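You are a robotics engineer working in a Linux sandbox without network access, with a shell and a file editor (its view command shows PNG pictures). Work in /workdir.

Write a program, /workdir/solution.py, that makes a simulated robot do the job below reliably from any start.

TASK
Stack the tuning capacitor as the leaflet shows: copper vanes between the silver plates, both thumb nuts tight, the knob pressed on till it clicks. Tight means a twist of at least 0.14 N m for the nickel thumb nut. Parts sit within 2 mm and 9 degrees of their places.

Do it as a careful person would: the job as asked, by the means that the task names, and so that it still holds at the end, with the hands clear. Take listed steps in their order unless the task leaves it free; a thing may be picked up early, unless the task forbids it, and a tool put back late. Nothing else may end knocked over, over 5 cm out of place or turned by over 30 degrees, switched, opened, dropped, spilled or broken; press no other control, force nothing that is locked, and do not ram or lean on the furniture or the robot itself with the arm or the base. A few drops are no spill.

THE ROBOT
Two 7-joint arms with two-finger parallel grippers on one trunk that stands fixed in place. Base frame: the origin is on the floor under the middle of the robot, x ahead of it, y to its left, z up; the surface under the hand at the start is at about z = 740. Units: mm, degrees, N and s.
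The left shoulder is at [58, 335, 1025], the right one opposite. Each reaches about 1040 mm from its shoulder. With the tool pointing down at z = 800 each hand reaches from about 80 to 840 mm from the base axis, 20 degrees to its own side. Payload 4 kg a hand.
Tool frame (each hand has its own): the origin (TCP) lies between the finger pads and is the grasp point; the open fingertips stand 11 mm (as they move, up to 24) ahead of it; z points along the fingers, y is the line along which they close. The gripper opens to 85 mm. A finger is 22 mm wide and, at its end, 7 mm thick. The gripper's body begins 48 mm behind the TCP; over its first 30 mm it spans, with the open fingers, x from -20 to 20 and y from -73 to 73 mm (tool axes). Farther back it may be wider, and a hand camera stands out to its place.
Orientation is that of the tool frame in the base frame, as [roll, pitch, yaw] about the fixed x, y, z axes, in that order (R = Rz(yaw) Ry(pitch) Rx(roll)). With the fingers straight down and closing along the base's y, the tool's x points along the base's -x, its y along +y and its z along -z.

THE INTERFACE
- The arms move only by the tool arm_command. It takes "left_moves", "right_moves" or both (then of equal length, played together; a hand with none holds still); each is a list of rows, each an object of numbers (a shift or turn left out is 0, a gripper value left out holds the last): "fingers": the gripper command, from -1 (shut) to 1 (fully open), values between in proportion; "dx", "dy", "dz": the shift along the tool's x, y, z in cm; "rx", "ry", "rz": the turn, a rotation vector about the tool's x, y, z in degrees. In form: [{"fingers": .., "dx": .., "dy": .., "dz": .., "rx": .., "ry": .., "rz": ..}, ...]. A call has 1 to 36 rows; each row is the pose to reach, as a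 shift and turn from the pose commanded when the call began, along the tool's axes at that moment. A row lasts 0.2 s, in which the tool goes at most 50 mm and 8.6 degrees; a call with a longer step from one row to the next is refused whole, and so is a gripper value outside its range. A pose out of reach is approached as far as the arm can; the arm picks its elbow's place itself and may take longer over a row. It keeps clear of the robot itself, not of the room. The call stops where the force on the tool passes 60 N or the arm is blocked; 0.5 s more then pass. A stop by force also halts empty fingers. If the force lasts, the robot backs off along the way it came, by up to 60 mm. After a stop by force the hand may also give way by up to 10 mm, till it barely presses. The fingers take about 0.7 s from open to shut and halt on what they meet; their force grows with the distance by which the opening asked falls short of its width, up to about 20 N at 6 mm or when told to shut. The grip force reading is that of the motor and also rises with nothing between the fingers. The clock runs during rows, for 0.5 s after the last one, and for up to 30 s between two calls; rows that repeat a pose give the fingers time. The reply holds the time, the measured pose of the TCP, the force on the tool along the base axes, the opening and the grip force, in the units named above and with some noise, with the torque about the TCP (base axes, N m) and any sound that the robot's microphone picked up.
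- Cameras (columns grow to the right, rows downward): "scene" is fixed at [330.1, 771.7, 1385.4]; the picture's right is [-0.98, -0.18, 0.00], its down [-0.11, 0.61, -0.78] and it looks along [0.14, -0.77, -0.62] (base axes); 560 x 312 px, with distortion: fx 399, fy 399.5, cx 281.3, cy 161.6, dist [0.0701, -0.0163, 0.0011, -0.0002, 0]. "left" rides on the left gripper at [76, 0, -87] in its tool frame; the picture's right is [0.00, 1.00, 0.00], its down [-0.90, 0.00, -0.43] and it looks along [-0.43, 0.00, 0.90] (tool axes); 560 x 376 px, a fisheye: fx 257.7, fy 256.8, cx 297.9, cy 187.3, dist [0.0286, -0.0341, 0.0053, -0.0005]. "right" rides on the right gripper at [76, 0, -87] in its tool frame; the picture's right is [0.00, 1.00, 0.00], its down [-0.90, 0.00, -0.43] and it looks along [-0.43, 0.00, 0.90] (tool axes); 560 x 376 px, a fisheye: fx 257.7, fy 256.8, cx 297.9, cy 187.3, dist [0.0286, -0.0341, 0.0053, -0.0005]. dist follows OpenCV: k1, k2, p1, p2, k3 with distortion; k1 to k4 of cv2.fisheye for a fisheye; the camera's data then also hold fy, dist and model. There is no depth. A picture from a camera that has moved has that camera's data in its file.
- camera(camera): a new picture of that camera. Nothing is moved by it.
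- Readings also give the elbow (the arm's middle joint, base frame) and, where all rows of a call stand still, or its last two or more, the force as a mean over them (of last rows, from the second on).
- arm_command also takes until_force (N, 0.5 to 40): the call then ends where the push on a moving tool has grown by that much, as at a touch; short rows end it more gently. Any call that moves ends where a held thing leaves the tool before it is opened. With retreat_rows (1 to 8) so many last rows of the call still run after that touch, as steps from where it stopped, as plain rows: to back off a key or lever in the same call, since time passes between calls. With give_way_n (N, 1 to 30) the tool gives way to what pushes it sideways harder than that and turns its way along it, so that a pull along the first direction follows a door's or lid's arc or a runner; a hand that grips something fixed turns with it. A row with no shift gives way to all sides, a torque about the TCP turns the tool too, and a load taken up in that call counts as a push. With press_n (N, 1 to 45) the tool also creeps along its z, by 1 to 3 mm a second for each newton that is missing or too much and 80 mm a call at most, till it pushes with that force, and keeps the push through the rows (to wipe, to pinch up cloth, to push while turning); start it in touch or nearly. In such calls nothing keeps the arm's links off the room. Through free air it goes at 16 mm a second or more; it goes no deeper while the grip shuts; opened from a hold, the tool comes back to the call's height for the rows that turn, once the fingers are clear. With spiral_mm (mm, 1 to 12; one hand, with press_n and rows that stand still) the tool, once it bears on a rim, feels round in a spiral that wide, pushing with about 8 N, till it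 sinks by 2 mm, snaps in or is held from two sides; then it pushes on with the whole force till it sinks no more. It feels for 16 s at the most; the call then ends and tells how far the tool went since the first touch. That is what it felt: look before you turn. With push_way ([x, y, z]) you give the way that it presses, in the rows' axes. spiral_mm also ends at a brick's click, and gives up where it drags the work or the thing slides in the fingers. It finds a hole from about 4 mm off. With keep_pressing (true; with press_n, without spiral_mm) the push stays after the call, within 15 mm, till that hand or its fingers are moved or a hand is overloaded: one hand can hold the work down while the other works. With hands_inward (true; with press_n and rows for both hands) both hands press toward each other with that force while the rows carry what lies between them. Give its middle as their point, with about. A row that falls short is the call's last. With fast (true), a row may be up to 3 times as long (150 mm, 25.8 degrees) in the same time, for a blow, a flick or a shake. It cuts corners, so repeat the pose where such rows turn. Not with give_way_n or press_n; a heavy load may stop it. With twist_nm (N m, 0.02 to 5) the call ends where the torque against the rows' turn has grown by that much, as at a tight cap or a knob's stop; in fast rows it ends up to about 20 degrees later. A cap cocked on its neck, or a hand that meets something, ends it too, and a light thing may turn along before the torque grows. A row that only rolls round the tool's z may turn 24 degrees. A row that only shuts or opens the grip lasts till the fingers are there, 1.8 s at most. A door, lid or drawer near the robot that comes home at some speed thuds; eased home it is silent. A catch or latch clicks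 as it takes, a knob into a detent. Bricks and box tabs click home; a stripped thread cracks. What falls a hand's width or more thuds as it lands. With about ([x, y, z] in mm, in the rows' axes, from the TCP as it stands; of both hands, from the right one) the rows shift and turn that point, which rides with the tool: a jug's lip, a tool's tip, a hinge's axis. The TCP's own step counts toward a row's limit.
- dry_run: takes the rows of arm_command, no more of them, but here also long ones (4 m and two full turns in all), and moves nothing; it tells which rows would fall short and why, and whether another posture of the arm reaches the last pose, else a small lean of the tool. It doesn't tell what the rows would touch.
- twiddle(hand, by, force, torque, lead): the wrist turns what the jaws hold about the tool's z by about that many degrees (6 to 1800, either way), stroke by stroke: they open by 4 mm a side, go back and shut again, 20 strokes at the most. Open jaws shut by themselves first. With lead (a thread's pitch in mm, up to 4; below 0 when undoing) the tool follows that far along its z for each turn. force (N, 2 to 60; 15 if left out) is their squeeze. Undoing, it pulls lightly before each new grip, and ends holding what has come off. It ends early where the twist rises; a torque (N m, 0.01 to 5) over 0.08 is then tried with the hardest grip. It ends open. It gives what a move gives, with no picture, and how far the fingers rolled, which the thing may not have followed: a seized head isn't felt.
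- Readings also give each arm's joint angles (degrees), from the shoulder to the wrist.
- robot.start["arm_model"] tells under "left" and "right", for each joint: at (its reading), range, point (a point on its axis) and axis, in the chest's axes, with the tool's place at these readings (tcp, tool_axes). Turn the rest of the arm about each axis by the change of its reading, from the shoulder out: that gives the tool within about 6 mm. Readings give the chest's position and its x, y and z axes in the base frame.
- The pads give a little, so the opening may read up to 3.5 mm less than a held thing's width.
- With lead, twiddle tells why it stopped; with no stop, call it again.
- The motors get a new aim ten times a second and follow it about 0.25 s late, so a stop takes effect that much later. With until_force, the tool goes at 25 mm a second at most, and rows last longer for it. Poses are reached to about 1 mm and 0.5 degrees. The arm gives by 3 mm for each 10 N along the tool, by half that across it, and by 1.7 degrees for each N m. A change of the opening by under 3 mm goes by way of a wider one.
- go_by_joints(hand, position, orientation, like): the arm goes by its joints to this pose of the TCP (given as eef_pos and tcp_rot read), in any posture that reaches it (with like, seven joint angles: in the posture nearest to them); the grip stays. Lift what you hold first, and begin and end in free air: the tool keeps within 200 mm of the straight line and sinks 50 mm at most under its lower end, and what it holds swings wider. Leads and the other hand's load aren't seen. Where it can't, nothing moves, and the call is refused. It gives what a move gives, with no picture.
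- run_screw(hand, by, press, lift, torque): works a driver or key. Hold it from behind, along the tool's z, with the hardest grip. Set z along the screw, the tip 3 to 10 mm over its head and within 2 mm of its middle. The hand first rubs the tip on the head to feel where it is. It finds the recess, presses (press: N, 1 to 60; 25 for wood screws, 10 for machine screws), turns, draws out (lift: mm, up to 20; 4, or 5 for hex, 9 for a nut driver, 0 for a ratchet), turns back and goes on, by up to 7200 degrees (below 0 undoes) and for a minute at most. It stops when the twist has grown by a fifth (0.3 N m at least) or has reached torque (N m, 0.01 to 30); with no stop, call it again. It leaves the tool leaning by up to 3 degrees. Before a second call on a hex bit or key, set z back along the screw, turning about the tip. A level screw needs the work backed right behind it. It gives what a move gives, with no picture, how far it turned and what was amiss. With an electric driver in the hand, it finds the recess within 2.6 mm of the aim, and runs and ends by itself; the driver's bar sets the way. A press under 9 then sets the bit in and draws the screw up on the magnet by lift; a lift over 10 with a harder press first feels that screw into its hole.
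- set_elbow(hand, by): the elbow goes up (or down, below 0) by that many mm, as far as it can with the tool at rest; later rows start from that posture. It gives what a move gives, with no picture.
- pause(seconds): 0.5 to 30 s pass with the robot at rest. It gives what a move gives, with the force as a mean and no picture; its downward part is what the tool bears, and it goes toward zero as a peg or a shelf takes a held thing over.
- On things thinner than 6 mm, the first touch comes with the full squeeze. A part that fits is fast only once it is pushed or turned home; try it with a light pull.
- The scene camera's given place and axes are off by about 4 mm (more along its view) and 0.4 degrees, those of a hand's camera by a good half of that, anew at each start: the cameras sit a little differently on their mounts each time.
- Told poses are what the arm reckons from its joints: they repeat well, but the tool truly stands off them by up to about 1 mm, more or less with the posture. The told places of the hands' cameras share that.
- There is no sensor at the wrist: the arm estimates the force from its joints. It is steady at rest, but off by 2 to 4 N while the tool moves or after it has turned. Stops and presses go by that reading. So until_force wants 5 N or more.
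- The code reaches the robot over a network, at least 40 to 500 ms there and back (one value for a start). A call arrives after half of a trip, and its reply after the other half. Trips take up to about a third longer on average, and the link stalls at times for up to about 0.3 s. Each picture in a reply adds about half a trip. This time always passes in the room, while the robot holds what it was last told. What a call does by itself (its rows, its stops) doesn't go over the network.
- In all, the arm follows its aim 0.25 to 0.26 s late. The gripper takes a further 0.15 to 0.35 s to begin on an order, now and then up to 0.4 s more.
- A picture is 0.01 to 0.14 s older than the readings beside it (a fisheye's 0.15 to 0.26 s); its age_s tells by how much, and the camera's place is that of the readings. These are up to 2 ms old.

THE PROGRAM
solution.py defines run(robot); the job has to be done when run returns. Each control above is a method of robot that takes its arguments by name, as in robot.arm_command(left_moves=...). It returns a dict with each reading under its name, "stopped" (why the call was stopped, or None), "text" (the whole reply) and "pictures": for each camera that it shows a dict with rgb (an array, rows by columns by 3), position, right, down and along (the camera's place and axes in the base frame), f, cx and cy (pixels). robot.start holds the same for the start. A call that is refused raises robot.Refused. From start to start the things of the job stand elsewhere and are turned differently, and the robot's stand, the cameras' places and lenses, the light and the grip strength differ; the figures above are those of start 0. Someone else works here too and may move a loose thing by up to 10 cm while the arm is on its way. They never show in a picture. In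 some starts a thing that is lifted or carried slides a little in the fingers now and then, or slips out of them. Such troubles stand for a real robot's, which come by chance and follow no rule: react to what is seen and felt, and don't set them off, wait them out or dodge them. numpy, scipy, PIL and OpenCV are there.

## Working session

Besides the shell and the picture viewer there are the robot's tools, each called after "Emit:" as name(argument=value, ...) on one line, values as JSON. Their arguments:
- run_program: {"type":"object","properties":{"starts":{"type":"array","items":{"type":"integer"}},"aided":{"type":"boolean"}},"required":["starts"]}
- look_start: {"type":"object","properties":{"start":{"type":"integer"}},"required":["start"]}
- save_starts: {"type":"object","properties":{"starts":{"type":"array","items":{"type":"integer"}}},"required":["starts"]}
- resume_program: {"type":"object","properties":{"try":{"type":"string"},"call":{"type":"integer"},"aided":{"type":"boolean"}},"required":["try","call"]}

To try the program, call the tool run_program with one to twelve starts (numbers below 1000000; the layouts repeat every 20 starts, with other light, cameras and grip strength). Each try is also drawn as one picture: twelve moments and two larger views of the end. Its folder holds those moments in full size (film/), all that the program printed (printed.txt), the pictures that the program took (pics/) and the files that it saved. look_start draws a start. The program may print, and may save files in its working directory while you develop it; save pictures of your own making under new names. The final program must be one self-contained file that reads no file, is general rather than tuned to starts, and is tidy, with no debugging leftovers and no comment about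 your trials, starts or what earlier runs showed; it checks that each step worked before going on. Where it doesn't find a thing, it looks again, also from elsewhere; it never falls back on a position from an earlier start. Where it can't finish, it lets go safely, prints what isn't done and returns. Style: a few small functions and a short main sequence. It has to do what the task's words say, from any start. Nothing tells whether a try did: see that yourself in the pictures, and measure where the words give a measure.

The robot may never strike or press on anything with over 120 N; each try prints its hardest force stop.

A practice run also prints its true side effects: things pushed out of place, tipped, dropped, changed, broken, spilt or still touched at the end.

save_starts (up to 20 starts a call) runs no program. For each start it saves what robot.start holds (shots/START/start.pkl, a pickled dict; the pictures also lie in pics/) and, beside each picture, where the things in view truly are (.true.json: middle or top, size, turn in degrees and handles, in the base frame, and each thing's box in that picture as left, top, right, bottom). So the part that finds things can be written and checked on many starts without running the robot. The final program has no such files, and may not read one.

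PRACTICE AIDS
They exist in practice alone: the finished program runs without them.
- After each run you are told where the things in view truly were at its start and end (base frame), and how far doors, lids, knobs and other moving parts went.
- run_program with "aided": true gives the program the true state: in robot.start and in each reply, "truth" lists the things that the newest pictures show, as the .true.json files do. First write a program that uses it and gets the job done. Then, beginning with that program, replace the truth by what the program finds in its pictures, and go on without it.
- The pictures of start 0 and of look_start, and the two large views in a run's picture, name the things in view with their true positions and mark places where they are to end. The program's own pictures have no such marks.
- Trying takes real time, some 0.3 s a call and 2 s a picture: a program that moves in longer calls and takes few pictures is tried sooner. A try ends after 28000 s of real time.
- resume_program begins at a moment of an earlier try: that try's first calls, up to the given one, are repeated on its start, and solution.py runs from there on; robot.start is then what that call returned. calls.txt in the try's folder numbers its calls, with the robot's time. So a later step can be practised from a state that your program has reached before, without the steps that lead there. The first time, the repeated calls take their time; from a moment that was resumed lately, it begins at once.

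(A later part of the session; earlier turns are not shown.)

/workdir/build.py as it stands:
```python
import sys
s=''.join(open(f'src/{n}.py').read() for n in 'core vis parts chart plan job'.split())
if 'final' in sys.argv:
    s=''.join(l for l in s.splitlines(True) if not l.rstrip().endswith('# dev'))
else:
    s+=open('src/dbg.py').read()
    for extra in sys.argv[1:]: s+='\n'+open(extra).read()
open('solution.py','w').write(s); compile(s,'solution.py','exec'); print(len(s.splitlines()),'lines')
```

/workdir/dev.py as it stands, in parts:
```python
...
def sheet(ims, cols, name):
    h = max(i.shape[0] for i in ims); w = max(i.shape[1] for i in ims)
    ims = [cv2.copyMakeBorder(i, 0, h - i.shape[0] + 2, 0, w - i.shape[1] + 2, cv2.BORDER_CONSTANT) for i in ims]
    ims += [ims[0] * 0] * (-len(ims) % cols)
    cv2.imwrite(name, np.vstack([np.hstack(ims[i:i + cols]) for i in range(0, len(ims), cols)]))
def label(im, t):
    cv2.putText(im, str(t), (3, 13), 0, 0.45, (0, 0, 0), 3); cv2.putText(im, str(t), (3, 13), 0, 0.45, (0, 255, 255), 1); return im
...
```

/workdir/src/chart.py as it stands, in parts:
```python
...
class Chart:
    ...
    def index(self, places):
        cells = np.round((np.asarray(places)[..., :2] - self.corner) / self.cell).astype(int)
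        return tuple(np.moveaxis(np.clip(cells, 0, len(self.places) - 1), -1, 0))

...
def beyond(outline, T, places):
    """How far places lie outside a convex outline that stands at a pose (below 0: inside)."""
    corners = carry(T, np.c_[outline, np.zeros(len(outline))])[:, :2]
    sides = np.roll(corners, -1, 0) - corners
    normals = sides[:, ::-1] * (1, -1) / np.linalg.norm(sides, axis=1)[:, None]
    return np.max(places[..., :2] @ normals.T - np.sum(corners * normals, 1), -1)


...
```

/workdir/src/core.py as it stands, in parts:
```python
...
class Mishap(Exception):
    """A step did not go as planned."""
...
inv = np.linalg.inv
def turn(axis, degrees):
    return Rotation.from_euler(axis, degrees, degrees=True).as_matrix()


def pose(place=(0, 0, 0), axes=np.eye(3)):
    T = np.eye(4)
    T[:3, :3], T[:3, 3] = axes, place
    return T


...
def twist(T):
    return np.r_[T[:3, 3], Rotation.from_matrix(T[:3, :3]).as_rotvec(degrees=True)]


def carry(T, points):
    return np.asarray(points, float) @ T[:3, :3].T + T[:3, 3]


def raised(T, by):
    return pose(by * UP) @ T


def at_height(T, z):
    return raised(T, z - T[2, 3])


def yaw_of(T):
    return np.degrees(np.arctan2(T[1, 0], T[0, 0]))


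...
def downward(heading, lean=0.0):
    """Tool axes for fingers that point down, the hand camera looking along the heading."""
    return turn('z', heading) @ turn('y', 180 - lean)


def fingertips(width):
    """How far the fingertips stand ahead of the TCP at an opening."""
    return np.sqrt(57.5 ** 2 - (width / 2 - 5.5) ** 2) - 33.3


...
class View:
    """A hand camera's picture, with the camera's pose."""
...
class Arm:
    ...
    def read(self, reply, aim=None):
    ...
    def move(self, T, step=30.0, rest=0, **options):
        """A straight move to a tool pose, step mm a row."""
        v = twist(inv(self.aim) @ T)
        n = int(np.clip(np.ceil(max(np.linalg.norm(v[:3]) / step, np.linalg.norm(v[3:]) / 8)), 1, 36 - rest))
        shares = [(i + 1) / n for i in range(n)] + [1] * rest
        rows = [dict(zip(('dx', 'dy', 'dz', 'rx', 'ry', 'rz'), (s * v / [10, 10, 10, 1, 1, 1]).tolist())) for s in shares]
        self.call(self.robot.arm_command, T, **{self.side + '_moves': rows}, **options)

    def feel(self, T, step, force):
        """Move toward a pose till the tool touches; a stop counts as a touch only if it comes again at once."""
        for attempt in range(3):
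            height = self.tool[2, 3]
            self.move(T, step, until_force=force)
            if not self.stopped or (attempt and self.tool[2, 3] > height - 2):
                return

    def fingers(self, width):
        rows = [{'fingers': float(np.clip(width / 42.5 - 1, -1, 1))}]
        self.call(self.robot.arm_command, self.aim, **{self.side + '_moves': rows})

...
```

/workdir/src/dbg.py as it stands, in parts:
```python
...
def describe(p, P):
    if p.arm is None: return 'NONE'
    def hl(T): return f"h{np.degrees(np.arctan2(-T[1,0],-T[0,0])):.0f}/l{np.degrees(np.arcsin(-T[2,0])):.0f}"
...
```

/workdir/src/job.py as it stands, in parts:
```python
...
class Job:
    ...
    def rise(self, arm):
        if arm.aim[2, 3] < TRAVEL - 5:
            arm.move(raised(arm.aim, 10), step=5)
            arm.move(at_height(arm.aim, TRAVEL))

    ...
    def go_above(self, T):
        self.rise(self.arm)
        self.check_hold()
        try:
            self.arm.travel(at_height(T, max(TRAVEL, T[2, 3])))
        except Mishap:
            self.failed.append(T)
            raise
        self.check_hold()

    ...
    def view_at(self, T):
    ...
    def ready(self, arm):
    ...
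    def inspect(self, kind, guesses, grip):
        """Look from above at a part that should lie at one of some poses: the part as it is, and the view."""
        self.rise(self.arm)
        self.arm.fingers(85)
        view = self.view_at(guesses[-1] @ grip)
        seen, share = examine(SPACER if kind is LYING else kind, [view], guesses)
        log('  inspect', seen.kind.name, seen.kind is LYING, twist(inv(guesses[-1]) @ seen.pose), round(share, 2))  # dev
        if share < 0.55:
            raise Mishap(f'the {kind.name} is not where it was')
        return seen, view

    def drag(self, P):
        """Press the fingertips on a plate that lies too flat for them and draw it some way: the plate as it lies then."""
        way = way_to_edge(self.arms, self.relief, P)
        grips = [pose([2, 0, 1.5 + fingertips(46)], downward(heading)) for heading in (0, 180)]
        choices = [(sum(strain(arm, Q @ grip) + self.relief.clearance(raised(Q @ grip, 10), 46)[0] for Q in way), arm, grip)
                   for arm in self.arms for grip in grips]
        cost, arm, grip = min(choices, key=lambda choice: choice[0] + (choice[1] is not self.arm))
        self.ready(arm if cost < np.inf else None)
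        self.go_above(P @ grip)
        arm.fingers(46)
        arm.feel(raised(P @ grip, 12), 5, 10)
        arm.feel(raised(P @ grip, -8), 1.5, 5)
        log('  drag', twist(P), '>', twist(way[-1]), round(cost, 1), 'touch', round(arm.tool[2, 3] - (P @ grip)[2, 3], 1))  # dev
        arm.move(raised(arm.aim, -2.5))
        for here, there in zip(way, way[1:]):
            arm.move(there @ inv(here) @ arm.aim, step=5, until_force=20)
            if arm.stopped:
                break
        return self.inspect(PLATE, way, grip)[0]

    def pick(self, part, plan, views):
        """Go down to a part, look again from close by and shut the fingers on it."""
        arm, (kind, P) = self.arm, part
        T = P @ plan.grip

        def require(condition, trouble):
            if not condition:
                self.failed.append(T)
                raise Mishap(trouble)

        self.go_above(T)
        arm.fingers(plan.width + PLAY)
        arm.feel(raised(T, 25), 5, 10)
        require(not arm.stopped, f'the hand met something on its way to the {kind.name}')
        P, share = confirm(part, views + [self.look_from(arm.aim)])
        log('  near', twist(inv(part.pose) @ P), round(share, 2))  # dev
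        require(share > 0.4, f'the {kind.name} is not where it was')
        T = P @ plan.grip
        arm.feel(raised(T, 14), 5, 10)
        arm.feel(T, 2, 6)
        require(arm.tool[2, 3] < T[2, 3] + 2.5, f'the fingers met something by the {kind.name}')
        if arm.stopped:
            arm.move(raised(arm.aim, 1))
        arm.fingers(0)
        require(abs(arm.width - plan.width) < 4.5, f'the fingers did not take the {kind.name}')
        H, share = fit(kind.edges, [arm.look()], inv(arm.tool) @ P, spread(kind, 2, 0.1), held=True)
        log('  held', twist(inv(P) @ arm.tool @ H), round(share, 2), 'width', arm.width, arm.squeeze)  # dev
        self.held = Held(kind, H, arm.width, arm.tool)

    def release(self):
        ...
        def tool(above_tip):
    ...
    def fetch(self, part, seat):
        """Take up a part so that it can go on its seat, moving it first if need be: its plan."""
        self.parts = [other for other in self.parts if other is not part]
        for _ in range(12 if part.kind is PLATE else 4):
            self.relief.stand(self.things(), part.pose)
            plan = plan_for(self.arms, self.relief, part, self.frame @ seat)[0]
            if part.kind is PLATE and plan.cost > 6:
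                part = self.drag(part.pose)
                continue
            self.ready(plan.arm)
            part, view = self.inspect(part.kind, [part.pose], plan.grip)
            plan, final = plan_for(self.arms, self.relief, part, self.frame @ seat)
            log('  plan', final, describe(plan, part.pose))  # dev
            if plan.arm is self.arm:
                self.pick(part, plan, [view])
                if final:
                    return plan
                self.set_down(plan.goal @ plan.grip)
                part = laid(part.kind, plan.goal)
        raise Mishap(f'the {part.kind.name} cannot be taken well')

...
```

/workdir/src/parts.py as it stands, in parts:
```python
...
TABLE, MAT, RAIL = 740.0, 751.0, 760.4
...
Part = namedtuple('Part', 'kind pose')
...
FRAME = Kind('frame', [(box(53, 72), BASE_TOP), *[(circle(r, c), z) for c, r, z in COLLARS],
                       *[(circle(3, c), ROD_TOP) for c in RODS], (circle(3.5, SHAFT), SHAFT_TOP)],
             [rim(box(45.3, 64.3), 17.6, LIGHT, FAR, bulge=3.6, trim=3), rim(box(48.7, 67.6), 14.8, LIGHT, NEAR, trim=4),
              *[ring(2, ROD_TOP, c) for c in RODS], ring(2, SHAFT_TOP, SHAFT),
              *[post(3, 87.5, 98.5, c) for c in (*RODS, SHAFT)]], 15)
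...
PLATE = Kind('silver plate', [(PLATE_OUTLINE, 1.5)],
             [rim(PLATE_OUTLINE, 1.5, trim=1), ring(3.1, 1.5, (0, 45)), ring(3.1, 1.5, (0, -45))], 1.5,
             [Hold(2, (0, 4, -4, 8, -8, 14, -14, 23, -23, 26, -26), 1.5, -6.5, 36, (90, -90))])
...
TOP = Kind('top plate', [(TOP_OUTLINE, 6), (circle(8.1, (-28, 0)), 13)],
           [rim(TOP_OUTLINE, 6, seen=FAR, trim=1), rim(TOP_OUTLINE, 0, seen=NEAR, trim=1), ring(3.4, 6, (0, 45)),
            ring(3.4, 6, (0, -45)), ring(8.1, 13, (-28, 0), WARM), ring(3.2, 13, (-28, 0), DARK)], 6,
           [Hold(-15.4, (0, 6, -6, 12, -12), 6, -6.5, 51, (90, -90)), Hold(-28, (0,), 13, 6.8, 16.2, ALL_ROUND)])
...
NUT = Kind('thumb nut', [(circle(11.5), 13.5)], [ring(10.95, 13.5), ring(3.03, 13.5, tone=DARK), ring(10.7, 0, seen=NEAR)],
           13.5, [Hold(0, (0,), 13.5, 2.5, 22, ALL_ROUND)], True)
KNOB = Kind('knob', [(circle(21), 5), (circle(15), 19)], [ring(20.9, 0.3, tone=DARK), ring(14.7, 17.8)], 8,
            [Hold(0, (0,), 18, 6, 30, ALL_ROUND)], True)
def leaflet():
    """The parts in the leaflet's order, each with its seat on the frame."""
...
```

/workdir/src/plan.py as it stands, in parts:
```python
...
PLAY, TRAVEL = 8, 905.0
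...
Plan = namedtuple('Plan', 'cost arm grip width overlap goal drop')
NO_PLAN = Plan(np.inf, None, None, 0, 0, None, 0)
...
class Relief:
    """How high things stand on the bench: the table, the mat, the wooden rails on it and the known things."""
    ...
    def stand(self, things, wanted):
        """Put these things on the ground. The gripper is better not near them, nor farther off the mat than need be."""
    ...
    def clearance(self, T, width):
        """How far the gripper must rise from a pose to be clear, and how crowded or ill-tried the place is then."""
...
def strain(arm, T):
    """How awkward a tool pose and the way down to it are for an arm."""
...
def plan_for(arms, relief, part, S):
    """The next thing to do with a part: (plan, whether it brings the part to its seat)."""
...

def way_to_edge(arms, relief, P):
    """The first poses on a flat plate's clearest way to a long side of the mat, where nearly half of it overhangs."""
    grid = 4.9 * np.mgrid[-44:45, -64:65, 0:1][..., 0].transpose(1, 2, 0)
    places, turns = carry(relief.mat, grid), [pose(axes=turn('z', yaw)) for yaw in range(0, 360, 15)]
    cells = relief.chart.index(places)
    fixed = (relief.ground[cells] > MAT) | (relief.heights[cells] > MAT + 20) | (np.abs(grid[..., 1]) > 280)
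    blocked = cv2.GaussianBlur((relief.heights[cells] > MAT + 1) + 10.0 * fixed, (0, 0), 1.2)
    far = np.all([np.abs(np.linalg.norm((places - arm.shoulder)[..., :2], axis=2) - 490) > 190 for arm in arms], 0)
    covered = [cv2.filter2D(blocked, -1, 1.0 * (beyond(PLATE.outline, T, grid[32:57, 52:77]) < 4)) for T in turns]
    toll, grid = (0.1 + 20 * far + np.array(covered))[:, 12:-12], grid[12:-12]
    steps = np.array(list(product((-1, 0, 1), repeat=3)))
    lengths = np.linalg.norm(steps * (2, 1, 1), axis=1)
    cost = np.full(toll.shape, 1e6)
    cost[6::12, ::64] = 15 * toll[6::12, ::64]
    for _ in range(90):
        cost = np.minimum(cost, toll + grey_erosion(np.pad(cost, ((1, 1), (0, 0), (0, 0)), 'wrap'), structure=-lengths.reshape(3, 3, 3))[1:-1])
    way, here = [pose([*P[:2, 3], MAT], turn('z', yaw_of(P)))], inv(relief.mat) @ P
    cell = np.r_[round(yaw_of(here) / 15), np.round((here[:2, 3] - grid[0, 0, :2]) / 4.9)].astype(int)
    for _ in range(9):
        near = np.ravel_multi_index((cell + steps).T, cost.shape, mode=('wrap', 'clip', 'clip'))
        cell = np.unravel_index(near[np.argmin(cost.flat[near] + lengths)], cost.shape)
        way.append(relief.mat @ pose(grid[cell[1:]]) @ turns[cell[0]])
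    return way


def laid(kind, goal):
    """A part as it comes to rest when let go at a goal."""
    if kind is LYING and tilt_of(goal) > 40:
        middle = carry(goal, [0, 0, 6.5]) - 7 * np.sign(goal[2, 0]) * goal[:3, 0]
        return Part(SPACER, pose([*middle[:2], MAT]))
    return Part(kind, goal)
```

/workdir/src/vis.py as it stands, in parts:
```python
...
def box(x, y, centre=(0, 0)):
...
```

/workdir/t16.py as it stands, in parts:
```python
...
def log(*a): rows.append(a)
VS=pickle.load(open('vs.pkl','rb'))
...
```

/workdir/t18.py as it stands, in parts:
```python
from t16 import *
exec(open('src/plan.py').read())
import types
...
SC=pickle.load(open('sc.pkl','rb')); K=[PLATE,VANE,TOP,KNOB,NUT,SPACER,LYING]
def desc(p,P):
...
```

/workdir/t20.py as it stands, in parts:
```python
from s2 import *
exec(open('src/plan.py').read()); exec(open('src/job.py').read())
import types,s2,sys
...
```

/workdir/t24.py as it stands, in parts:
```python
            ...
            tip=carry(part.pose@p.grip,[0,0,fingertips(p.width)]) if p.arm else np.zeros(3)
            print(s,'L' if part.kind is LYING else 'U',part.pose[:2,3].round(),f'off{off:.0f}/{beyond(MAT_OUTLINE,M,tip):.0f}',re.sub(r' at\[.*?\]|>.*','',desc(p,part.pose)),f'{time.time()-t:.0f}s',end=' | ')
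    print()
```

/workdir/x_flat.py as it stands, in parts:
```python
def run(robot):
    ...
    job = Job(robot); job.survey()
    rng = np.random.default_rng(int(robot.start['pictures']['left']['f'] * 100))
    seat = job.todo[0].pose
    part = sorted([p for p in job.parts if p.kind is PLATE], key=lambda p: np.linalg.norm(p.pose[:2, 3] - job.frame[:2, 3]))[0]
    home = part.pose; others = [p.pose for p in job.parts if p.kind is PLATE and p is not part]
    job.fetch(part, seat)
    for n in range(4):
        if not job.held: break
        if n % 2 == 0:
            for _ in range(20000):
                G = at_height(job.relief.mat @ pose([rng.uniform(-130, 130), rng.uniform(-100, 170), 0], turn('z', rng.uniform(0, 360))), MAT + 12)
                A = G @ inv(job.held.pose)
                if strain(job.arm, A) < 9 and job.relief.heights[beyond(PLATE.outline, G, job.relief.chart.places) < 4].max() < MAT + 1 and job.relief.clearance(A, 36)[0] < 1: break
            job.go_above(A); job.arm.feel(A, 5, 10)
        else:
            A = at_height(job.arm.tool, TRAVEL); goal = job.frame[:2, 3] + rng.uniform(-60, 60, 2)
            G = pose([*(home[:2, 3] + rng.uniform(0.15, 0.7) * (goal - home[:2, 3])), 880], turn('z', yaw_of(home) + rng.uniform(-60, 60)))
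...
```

View /workdir/v/s.png

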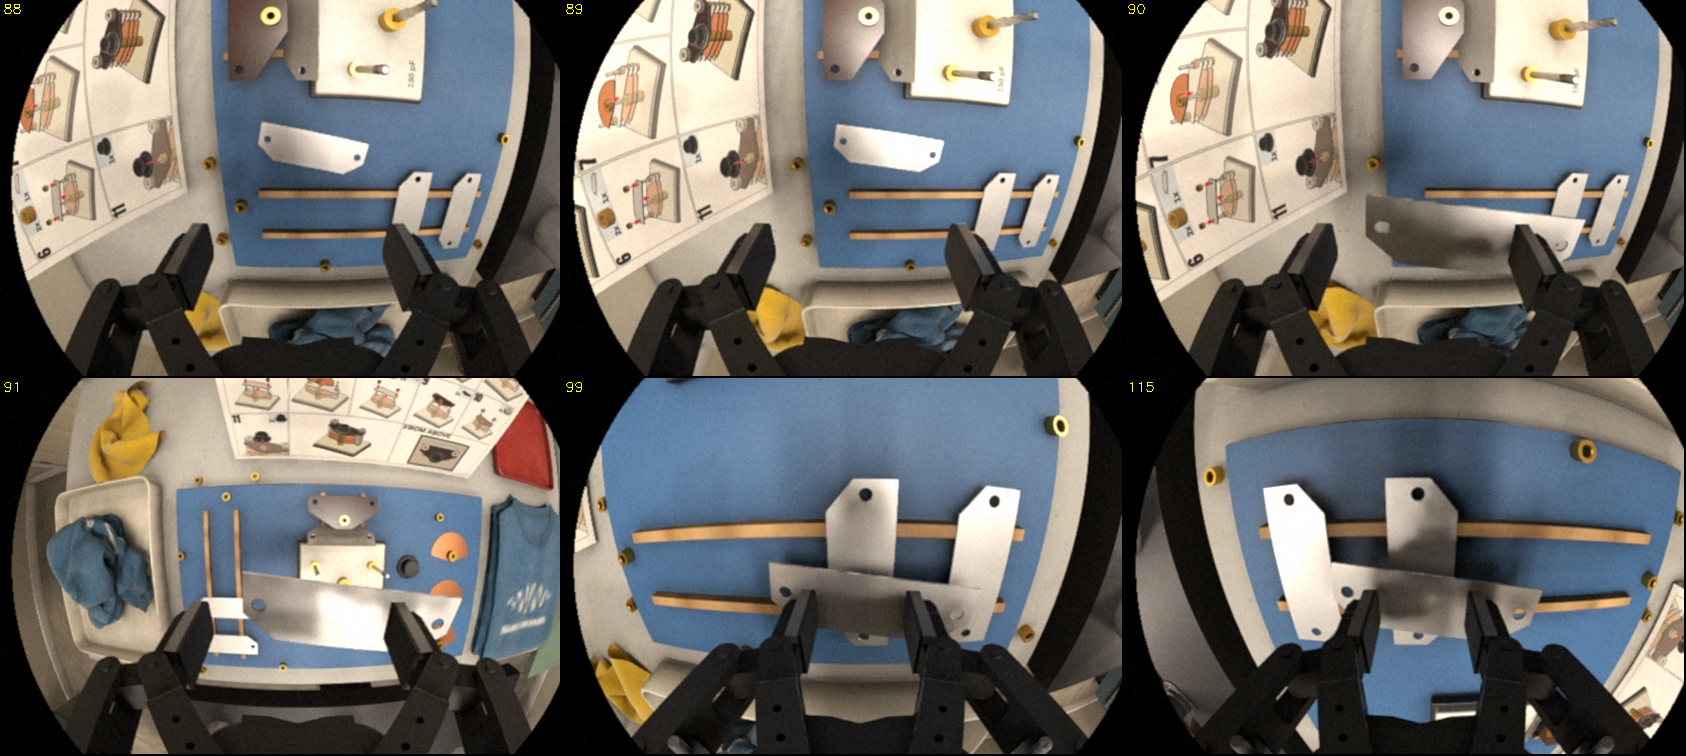

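```bash
cd /workdir && python - <<'EOF'
def sub(path, old, new):
    s=open(path).read(); assert s.count(old)==1,(path,old,s.count(old)); open(path,'w').write(s.replace(old,new))
def between(path, a, b, new):
    s=open(path).read(); i=s.index(a); j=s.index(b,i); open(path,'w').write(s[:i]+new+s[j:])
J='src/job.py'; P='src/plan.py'
between(P,'def way_to_edge','def laid(','''def sliding_tolls(arms, relief, grid, turns):
    """What a plate and the gripper on it would run into, for each turn and each place of a grid on the mat."""
    places, around = carry(relief.mat, grid), grid[29:60, 49:80]
    heights = relief.heights[relief.chart.index(places)]
    fixed = (relief.ground[relief.chart.index(places)] > MAT) | (heights > MAT + 20) | (np.abs(grid[..., 1]) > 280)
    low, tall = (cv2.GaussianBlur(things, (0, 0), 1) for things in ((heights > MAT + 1) + 10.0 * fixed, 30.0 * (heights > MAT + 50)))
    reach = np.min([np.linalg.norm((places - arm.shoulder)[..., :2], axis=2) for arm in arms], 0)
    shapes = [(low, PLATE.outline), (low, box(28, 9, (2, 0))), (tall, box(64, 18, (2, 0)))]
    return np.array([sum(cv2.filter2D(things, -1, 1.0 * (beyond(outline, T, around) < 4)) for things, outline in shapes)
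                     for T in turns]) + 0.1 + 20 * ((reach < 270) | (reach > 680))


def way_to_edge(arms, relief, P):
    """The first poses on a plate's clearest way along the mat to a long side, where nearly half of it overhangs."""
    grid = 4.9 * np.mgrid[-44:45, -64:65, 0:1][..., 0].transpose(1, 2, 0)
    turns = [pose(axes=turn('z', yaw)) for yaw in range(0, 360, 15)]
    toll, grid = sliding_tolls(arms, relief, grid, turns)[:, 12:-12], grid[12:-12]
    steps = np.array(list(product((-1, 0, 1), repeat=3)))
    lengths = np.linalg.norm(steps * (2, 1, 1), axis=1)
    cost = np.full(toll.shape, 1e6)
    cost[6::12, ::64] = 15 * toll[6::12, ::64]
    for _ in range(90):
        wrapped = np.pad(cost, ((1, 1), (0, 0), (0, 0)), 'wrap')
        cost = np.minimum(cost, toll + grey_erosion(wrapped, structure=-lengths.reshape(3, 3, 3))[1:-1])
    here = inv(relief.mat) @ P
    cells = [np.round([yaw_of(here) / 15, *(here[:2, 3] - grid[0, 0, :2]) / 4.9]).astype(int)]
    for _ in range(12):
        near = np.ravel_multi_index((cells[-1] + steps).T, cost.shape, mode=('wrap', 'clip', 'clip'))
        cells.append(np.unravel_index(near[np.argmin(cost.flat[near] + lengths)], cost.shape))
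    return [pose([*P[:2, 3], MAT], turn('z', yaw_of(P)))] + [relief.mat @ pose(grid[i, j]) @ turns[k] for k, i, j in dict.fromkeys(cells[1:])]


def plan_slide(arms, relief, way):
    """The best way to pinch a plate, the fingertips on the mat, and to slide it through some poses."""
    best = NO_PLAN
    for arm, heading, lean, y in product(arms, (90, -90), (0, 10, -10, 20, -20), (0, 14, -14, 26, -26)):
        grip = pose([2, y, 0.6 + 11 * abs(np.sin(np.radians(lean)))], downward(heading, lean)) @ pose([0, 0, -fingertips(36)])
        cost = 0.4 * arms.index(arm) + 0.01 * abs(y) + np.mean([strain(arm, Q @ grip) for Q in way])
        if cost < best.cost:
            cost += sum(relief.clearance(way[0] @ grip, 36)) + 0.2 * np.mean([relief.clearance(Q @ grip, 36)[0] for Q in way])
            best = Plan(cost, arm, grip, 36, 0, way[-1], 0) if cost < best.cost else best
    return best


''')
between(J,'    def drag(self, P):','    def pick(','''    def slide(self, P):
        """Slide a plate that lies too flat to be lifted toward the mat's edge: the plate as it lies then.

        The fingers shut on it lightly and by stages; a firm grip would ride up over it.
        """
        way = way_to_edge(self.arms, self.relief, P)
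        plan = plan_slide(self.arms, self.relief, way)
        self.ready(plan.arm)
        arm, T = self.arm, way[0] @ plan.grip
        self.go_above(T)
        arm.fingers(plan.width + PLAY)
        arm.feel(raised(T, 14), 5, 10)
        arm.feel(raised(T, -8), 1.5, 5)
        log('  slide', twist(P), '>', twist(way[-1]), describe(plan, way[0]), 'touch', round(arm.tool[2, 3] - T[2, 3], 1))  # dev
        if arm.tool[2, 3] > T[2, 3] + 2.5:
            self.failed.append(T)
            raise Mishap('the fingers met something by the silver plate')
        arm.fingers(plan.width + 1.8)
        arm.fingers(plan.width - 1.4)
        arm.move(raised(arm.aim, -1.2))
        for here, there in zip(way, way[1:]):
            arm.move(there @ inv(here) @ arm.aim, step=5, until_force=15)
            if arm.stopped:
                break
        self.release()
        return self.inspect(PLATE, way, plan.grip)[0]

''')
sub(J,'self.drag(part.pose)','self.slide(part.pose)')
sub(J,'''        self.rise(self.arm)
        self.arm.fingers(85)
        view = self.view_at(guesses''','''        self.arm.fingers(85)
        view = self.view_at(guesses''')
EOF
cat > t25.py <<'EOF'
# slide paths offline
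from t18 import *
rng=np.random.default_rng(int(sys.argv[1])); ims=[]
for s in map(int,sys.argv[2:]):
    M,F,parts=SC[s]; parts=[Part(K[i],P) for i,P in parts]; vs=[View(*a) for a in VS[s]]
    rel=Relief(vs,M,[(FRAME,F)]+parts,[P for k,P in parts if k is PLATE],[])
    sp=[p for p in parts if p.kind.name=='spacer']; sp.sort(key=lambda p:-np.linalg.norm((p.pose-F)[:2,3]))
    parts=[p for p in parts if p.kind in (TOP,NUT,KNOB)]+sp[:2]+[Part(k,F@S) for k,S in list(leaflet())[:12]]
    rel.stand([(FRAME,F)]+parts,F)
    im=cv2.cvtColor(np.uint8(np.clip((rel.heights-735)*3,0,255)),cv2.COLOR_GRAY2BGR)
    for k in range(3):
        while True:
            P=at_height(M@pose([rng.uniform(-130,130),rng.uniform(-60,260),0],turn('z',rng.uniform(0,360))),MAT)
            if rel.heights[beyond(PLATE.outline,P,rel.chart.places)<0].max()<MAT+1: break
        t=time.time(); n=0; P0=P; cs=[]
        for n in range(10):
            rel.stand([(FRAME,F)]+parts,P); p,final=plan_for([L,R],rel,Part(PLATE,P),F@pose([15,0,66.3]))
            if p.cost<6: break
            way=way_to_edge([L,R],rel,P); q=plan_slide([L,R],rel,way); cs.append(round(q.cost,1))
            if q.arm is None: break
            for Q in way[::3]:
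                cv2.polylines(im,[np.int32(np.column_stack(rel.chart.index(carry(Q,np.c_[PLATE.outline,np.zeros(6)]))[::-1]))],True,((0,0,255),(0,255,0),(255,200,0))[k],1)
            P=way[-1]
        print(s,P0[:2,3].round(),np.array(cs),P[:2,3].round(),final,desc(p,P),f'{time.time()-t:.0f}s')
    ims.append(cv2.resize(label(im[180:620,80:720].copy(),s),None,fx=.7,fy=.7,interpolation=cv2.INTER_AREA))
sheet(ims,3,'v/s.png')
EOF
python t25.py 0 2 3 6 13 16 18
```

```text
2 [549. 287.] [0.] [593. 286.] True l c2.3 w36 ov6.1 at[  2. -23.] h180/l-10>h90/l-10 drop7.9 1s
2 [561. 245.] [0.] [593. 252.] True l c2.3 w36 ov6.1 at[ 2. 23.] h180/l-10>h-90/l-10 drop7.9 1s
2 [493. 194.] [0.1 0. ] [593. 203.] True l c2.3 w36 ov6.1 at[  2. -23.] h-0/l10>h-90/l10 drop7.9 2s
3 [398. 207.] [0.  0.1] [278. 168.] True l c2.1 w36 ov6.1 at[ 2. 23.] h180/l10>h90/l10 drop7.9 2s
3 [434. 194.] [2.6 0.  0.1] [278. 168.] True l c2.1 w36 ov6.1 at[  2. -23.] h180/l10>h-90/l10 drop7.9 2s
3 [546. 334.] [0.] [591. 314.] True l c2.3 w36 ov6.1 at[  2. -23.] h180/l-10>h90/l-10 drop7.9 1s
6 [568. 178.] [0.1 0. ] [641. 197.] True l c2.2 w36 ov6.1 at[  2. -23.] h-0/l10>h-90/l10 drop7.9 1s
6 [565. 204.] [0. 0.] [641. 202.] True l c2.2 w36 ov6.1 at[  2. -23.] h-0/l10>h-90/l10 drop7.9 1s
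6 [357. 141.] [0.] [328. 143.] True l c2.1 w36 ov6.1 at[ 2. 23.] h180/l10>h90/l10 drop7.9 1s
13 [432. 337.] [2.6 2.1 0.1] [592. 320.] True l c2.3 w36 ov6.1 at[ 2. 23.] h180/l-10>h92/l-10 drop7.9 2s
13 [534. 188.] [0.] [591. 202.] True l c2.3 w36 ov6.1 at[  2. -23.] h-0/l10>h92/l10 drop7.9 1s
13 [559. 213.] [0.] [591. 212.] True l c2.3 w36 ov6.1 at[  2. -23.] h-0/l10>h92/l10 drop7.9 1s
16 [505. 217.] [0. 0. 0.] [641. 207.] True l c2.3 w36 ov6.1 at[ 2. 23.] h0/l10>h172/l10 drop7.9 2s
16 [582. 175.] [0.] [641. 207.] True l c2.3 w36 ov6.1 at[ 2. 23.] h0/l10>h172/l10 drop7.9 1s
16 [519. 183.] [0. 0.] [637. 207.] True l c1.9 w36 ov6.1 at[  2. -26.] h-180/l-10>h172/l-10 drop3.4 1s
18 [624. 189.] [0. 0. 0.] [477. 204.] True l c1.9 w36 ov6.1 at[  2. -23.] h180/l10>h-163/l10 drop7.9 2s
18 [528. 212.] [0.] [477. 209.] True l c2.2 w36 ov6.1 at[ 2. 23.] h180/l10>h17/l10 drop7.9 1s
18 [714. 183.] [0. 0. 0. 0.] [477. 204.] True l c2.2 w36 ov6.1 at[ 2. 23.] h180/l10>h17/l10 drop7.9 3s
```

View /workdir/v/s.png

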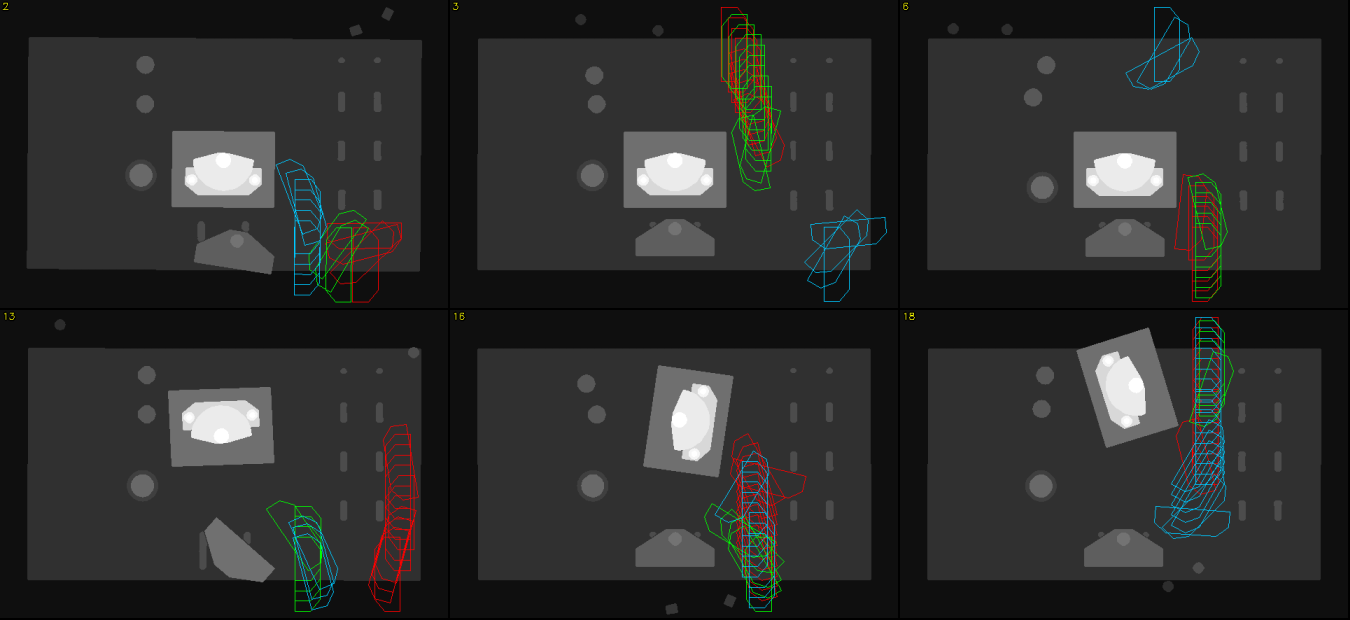

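```bash
cd /workdir && python - <<'EOF'
def sub(path, old, new):
    s=open(path).read(); assert s.count(old)==1,(path,old,s.count(old)); open(path,'w').write(s.replace(old,new))
sub('src/plan.py','''    heights = relief.heights[relief.chart.index(places)]
    fixed = (relief.ground[relief.chart.index(places)] > MAT) | (heights > MAT + 20) | (np.abs(grid[..., 1]) > 280)
''','''    heights, ground = relief.heights[relief.chart.index(places)], relief.ground[relief.chart.index(places)]
    rails = cv2.morphologyEx(np.uint8(ground > MAT), cv2.MORPH_CLOSE, np.ones((13, 1), np.uint8)) > 0
    fixed = rails | (heights > MAT + 20) | (np.abs(grid[..., 1]) > 280)
''')
sub('x_flat.py','if n % 2 == 0:','if n != 2:')
EOF
python build.py x_flat.py
```

```text
1275 lines
```

Emit:
run_program(starts=[45,48,53,58])

```text
start 45: the program ran to its end; ended at 1670 s after 953 calls; force stops 0; side effects: none; picture: runs/026_start45/film.png
truly, at the start (base frame, mm): capacitor frame middle [456.0, 85.0, 802.0], turned -90.0 degrees; fixed plate middle [325.0, 280.0, 761.0], turned -90.0 degrees; brass spacer middle [330.0, 28.0, 756.0], turned 34.0 degrees; brass spacer middle [610.0, 166.0, 745.0], turned -71.0 degrees; copper moving vane middle [326.0, -120.0, 757.0], turned -90.0 degrees; fixed plate middle [395.0, 280.0, 761.0], turned -90.0 degrees; brass spacer middle [279.0, 91.0, 756.0], turned 87.0 degrees; brass spacer middle [385.0, 182.0, 756.0], turned -72.0 degrees; copper moving vane middle [414.0, -120.0, 757.0], turned -90.0 degrees; fixed plate middle [465.0, 280.0, 761.0], turned -90.0 degrees; brass spacer middle [275.0, 19.0, 756.0], turned 38.0 degrees; brass spacer middle [593.0, 2.0, 756.0], turned 33.0 degrees; copper moving vane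 middle [502.0, -120.0, 757.0], turned -90.0 degrees; fixed plate middle [535.0, 280.0, 761.0], turned -90.0 degrees; brass spacer middle [475.0, 178.0, 756.0], turned -156.0 degrees; brass spacer middle [242.0, 199.0, 745.0], turned 43.0 degrees
truly, at the end (base frame, mm): capacitor frame middle [456.0, 85.0, 802.0], turned -90.0 degrees; fixed plate middle [325.0, 280.0, 761.0], turned -90.0 degrees; brass spacer middle [330.0, 28.0, 756.0], turned 34.0 degrees; brass spacer middle [611.0, 168.0, 745.0], turned -71.0 degrees; copper moving vane middle [326.0, -120.0, 757.0], turned -90.0 degrees; fixed plate middle [395.0, 280.0, 761.0], turned -90.0 degrees; brass spacer middle [279.0, 91.0, 756.0], turned 87.0 degrees; brass spacer middle [385.0, 182.0, 756.0], turned -72.0 degrees; copper moving vane middle [414.0, -120.0, 757.0], turned -90.0 degrees; fixed plate middle [591.0, 204.0, 752.0], turned 0.0 degrees; brass spacer middle [275.0, 19.0, 756.0], turned 38.0 degrees; brass spacer middle [593.0, 2.0, 756.0], turned 33.0 degrees; copper moving vane middle [502.0, -120.0, 757.0], turned -90.0 degrees; fixed plate middle [540.0, 285.0, 761.0], turned -76.0 degrees; brass spacer middle [476.0, 176.0, 756.0], turned -159.0 degrees; brass spacer middle [242.0, 199.0, 745.0], turned 43.0 degrees
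0 4 lies [314. 109. 751.] 57 tilt 0 taken 5.1 in 181 s
1 4 lies [359.  56. 751.] 28 tilt 0 MISHAP the silver plate is not where it was
1 4 lies [287. 135. 751.] 62 tilt 0 MISHAP the fingers did not take the silver plate
1 4 lies [277. 127. 751.] 84 tilt 0 taken 6.1 in 321 s
2 4 lies [470. 206. 751.] 70 tilt 0 MISHAP the fingers did not take the silver plate
2 4 lies [521. 182. 751.] 55 tilt 0 MISHAP the fingers did not take the silver plate
2 4 lies [557. 183. 751.] 73 tilt 0 MISHAP the fingers met something by the silver plate
2 4 lies [593. 187. 751.] 91 tilt 0 taken 6.1 in 453 s
3 4 lies [555. 201. 751.] 89 tilt 0 MISHAP the silver plate cannot be taken well
3 4 lies [593. 186. 751.] 90 tilt 0 taken 6.1 in 506 s

start 48: the program ran to its end; ended at 799 s after 445 calls; force stops 0; side effects: none; picture: runs/026_start48/film.png
truly, at the start (base frame, mm): capacitor frame middle [456.0, 85.0, 802.0], turned -90.0 degrees; fixed plate middle [325.0, 280.0, 761.0], turned -90.0 degrees; brass spacer middle [485.0, 355.0, 756.0], turned 88.0 degrees; brass spacer middle [612.0, 324.0, 745.0], turned 72.0 degrees; copper moving vane middle [326.0, -120.0, 757.0], turned -90.0 degrees; fixed plate middle [395.0, 280.0, 761.0], turned -90.0 degrees; brass spacer middle [252.0, 346.0, 745.0], turned 107.0 degrees; brass spacer middle [279.0, 183.0, 756.0], turned 104.0 degrees; copper moving vane middle [414.0, -120.0, 757.0], turned -90.0 degrees; fixed plate middle [465.0, 280.0, 761.0], turned -90.0 degrees; brass spacer middle [613.0, 225.0, 745.0], turned -23.0 degrees; brass spacer middle [580.0, 270.0, 756.0], turned -166.0 degrees; copper moving vane middle [502.0, -120.0, 757.0], turned -90.0 degrees; fixed plate middle [535.0, 280.0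, 761.0], turned -90.0 degrees; brass spacer middle [553.0, -88.0, 756.0], turned -116.0 degrees; brass spacer middle [246.0, -130.0, 745.0], turned 103.0 degrees
truly, at the end (base frame, mm): capacitor frame middle [456.0, 85.0, 802.0], turned -90.0 degrees; fixed plate middle [325.0, 280.0, 761.0], turned -90.0 degrees; brass spacer middle [485.0, 355.0, 756.0], turned 88.0 degrees; copper moving vane middle [326.0, -120.0, 757.0], turned -90.0 degrees; fixed plate middle [395.0, 280.0, 761.0], turned -90.0 degrees; brass spacer middle [252.0, 346.0, 745.0], turned 107.0 degrees; brass spacer middle [279.0, 183.0, 756.0], turned 104.0 degrees; copper moving vane middle [414.0, -120.0, 757.0], turned -90.0 degrees; fixed plate middle [279.0, 55.0, 752.0], turned -4.0 degrees; brass spacer middle [580.0, 270.0, 756.0], turned -166.0 degrees; copper moving vane middle [502.0, -120.0, 757.0], turned -90.0 degrees; fixed plate middle [535.0, 280.0, 761.0], turned -90.0 degrees; brass spacer middle [246.0, -130.0, 745.0], turned 103.0 degrees; top plate middle [553.0, 85.0, 764.0], turned -90.0 degrees; nickel thumb nut middle [307.0, -27.0, 757.0], turned -90.0 degrees; nickel thumb nut middle [363.0, -9.0, 757.0], turned -67.0 degrees
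0 4 lies [305. 106. 751.] 93 tilt 0 taken 6.1 in 92 s
1 4 lies [335.  90. 751.] -90 tilt 0 MISHAP the silver plate is not where it was
1 4 lies [333. 143. 751.] -90 tilt 0 taken 6.1 in 177 s
2 4 lies [455. 244. 760.] -34 tilt 10 taken 8.0 in 111 s
3 4 lies [342.  68. 751.] 166 tilt 0 MISHAP the fingers did not take the silver plate
3 4 lies [279.  54. 751.] 86 tilt 0 taken 6.1 in 196 s

start 53: the program ran to its end; ended at 1127 s after 604 calls; force stops 0; side effects: none; picture: runs/026_start53/film.png
truly, at the start (base frame, mm): capacitor frame middle [381.0, 80.0, 802.0], turned 93.0 degrees; fixed plate middle [325.0, 280.0, 761.0], turned -90.0 degrees; brass spacer middle [483.0, 130.0, 756.0], turned 103.0 degrees; brass spacer middle [257.0, 169.0, 745.0], turned -118.0 degrees; copper moving vane middle [333.0, -118.0, 757.0], turned 60.0 degrees; fixed plate middle [395.0, 280.0, 761.0], turned -90.0 degrees; brass spacer middle [551.0, -4.0, 756.0], turned 6.0 degrees; brass spacer middle [274.0, 354.0, 756.0], turned 62.0 degrees; copper moving vane middle [414.0, -120.0, 757.0], turned -90.0 degrees; fixed plate middle [465.0, 280.0, 761.0], turned -90.0 degrees; brass spacer middle [259.0, -46.0, 745.0], turned -2.0 degrees; brass spacer middle [410.0, -31.0, 756.0], turned 106.0 degrees; copper moving vane middle [502.0, -120.0, 757.0], turned -90.0 degrees; fixed plate middle [535.0, 280.0, 761.0], turned -90.0 degrees; brass spacer middle [489.0, 198.0, 756.0], turned 5.0 degrees; brass spacer middle [236.0, -151.0, 745.0], turned -168.0 degrees
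truly, at the end (base frame, mm): capacitor frame middle [382.0, 80.0, 802.0], turned 92.0 degrees; fixed plate middle [326.0, 280.0, 761.0], turned -90.0 degrees; brass spacer middle [494.0, 118.0, 756.0], turned 96.0 degrees; copper moving vane middle [333.0, -118.0, 757.0], turned 60.0 degrees; fixed plate middle [588.0, 202.0, 752.0], turned 0.0 degrees; brass spacer middle [552.0, -4.0, 756.0], turned 6.0 degrees; copper moving vane middle [415.0, -120.0, 757.0], turned -90.0 degrees; fixed plate middle [466.0, 280.0, 761.0], turned -89.0 degrees; copper moving vane middle [503.0, -120.0, 757.0], turned -90.0 degrees; fixed plate middle [536.0, 280.0, 761.0], turned -90.0 degrees; brass spacer middle [500.0, 201.0, 756.0], turned 21.0 degrees; top plate middle [567.0, 98.0, 762.0], turned 49.0 degrees; nickel thumb nut middle [308.0, -27.0, 757.0], turned -90.0 degrees; nickel thumb nut middle [364.0, -27.0, 757.0], turned -90.0 degrees; skirted knob middle [466.0, -33.0, 761.0], turned -90.0 degrees; blue t-shirt middle [472.0, 538.0, 788.0], its own corners (two of the hem, then the upper outer ends) [[464.0, 632.0, 748.0], [491.0, 528.0, 746.0], [343.0, 618.0, 756.0], [532.0, 608.0, 745.0]], the middle of its top edge [440.0, 427.0, 748.0], 12% lying open
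0 4 lies [422. 195. 751.] 82 tilt 0 MISHAP the fingers met something by the silver plate
0 4 lies [513. 166. 752.] 92 tilt 0 taken 6.1 in 351 s
1 4 lies [427. 186. 751.] -111 tilt 0 taken 8.0 in 181 s
2 4 lies [410. 201. 756.] -37 tilt 5 taken 5.3 in 64 s
3 4 lies [370. 203. 753.] 108 tilt 1 taken 8.0 in 288 s

start 58: the program ran to its end; ended at 1490 s after 765 calls; force stops 0; side effects: none; picture: runs/026_start58/film.png
truly, at the start (base frame, mm): capacitor frame middle [525.0, 91.0, 802.0], turned -163.0 degrees; fixed plate middle [525.0, 280.0, 761.0], turned -90.0 degrees; brass spacer middle [473.0, 230.0, 756.0], turned -1.0 degrees; brass spacer middle [782.0, 192.0, 756.0], turned 127.0 degrees; copper moving vane middle [526.0, -120.0, 757.0], turned -90.0 degrees; fixed plate middle [595.0, 280.0, 761.0], turned -90.0 degrees; brass spacer middle [462.0, 260.0, 746.0], turned -61.0 degrees; brass spacer middle [809.0, 149.0, 745.0], turned 6.0 degrees; copper moving vane middle [614.0, -120.0, 757.0], turned -90.0 degrees; fixed plate middle [665.0, 280.0, 761.0], turned -90.0 degrees; brass spacer middle [640.0, 176.0, 756.0], turned -86.0 degrees; brass spacer middle [743.0, -52.0, 756.0], turned 140.0 degrees; copper moving vane middle [702.0, -120.0, 757.0], turned -90.0 degrees; fixed plate middle [735.0, 280.0, 761.0], turned -90.0 degrees; brass spacer middle [441.0, -74.0, 745.0], turned 54.0 degrees; brass spacer middle [448.0, 327.0, 745.0], turned 16.0 degrees
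truly, at the end (base frame, mm): capacitor frame middle [524.0, 91.0, 802.0], turned -163.0 degrees; fixed plate middle [483.0, 181.0, 752.0], turned -179.0 degrees; brass spacer middle [472.0, 230.0, 756.0], turned -1.0 degrees; brass spacer middle [782.0, 192.0, 756.0], turned 127.0 degrees; copper moving vane middle [526.0, -120.0, 757.0], turned -90.0 degrees; fixed plate middle [595.0, 285.0, 761.0], turned -94.0 degrees; brass spacer middle [462.0, 261.0, 746.0], turned -61.0 degrees; brass spacer middle [809.0, 149.0, 745.0], turned 6.0 degrees; copper moving vane middle [614.0, -120.0, 757.0], turned -90.0 degrees; fixed plate middle [664.0, 280.0, 761.0], turned -90.0 degrees; brass spacer middle [615.0, 227.0, 756.0], turned -127.0 degrees; brass spacer middle [743.0, -52.0, 756.0], turned 140.0 degrees; copper moving vane middle [702.0, -120.0, 757.0], turned -90.0 degrees; fixed plate middle [734.0, 280.0, 761.0], turned -90.0 degrees; brass spacer middle [441.0, -74.0, 745.0], turned 54.0 degrees; brass spacer middle [448.0, 327.0, 745.0], turned 16.0 degrees
0 4 lies [640.   7. 751.] -72 tilt 0 MISHAP the silver plate is not where it was
0 4 lies [668.  53. 751.] -119 tilt 0 MISHAP the fingers did not take the silver plate
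0 4 lies [641. 134. 751.] -142 tilt 0 taken 6.1 in 522 s
1 4 lies [654. 125. 751.] -102 tilt 0 taken 6.1 in 272 s
2 4 lies [519. 241. 758.] 25 tilt 8 taken 8.0 in 73 s
3 4 lies [674. 125. 751.] -70 tilt 0 MISHAP the fingers did not take the silver plate
3 4 lies [541. 197. 751.] -106 tilt 0 taken 8.0 in 373 s
```

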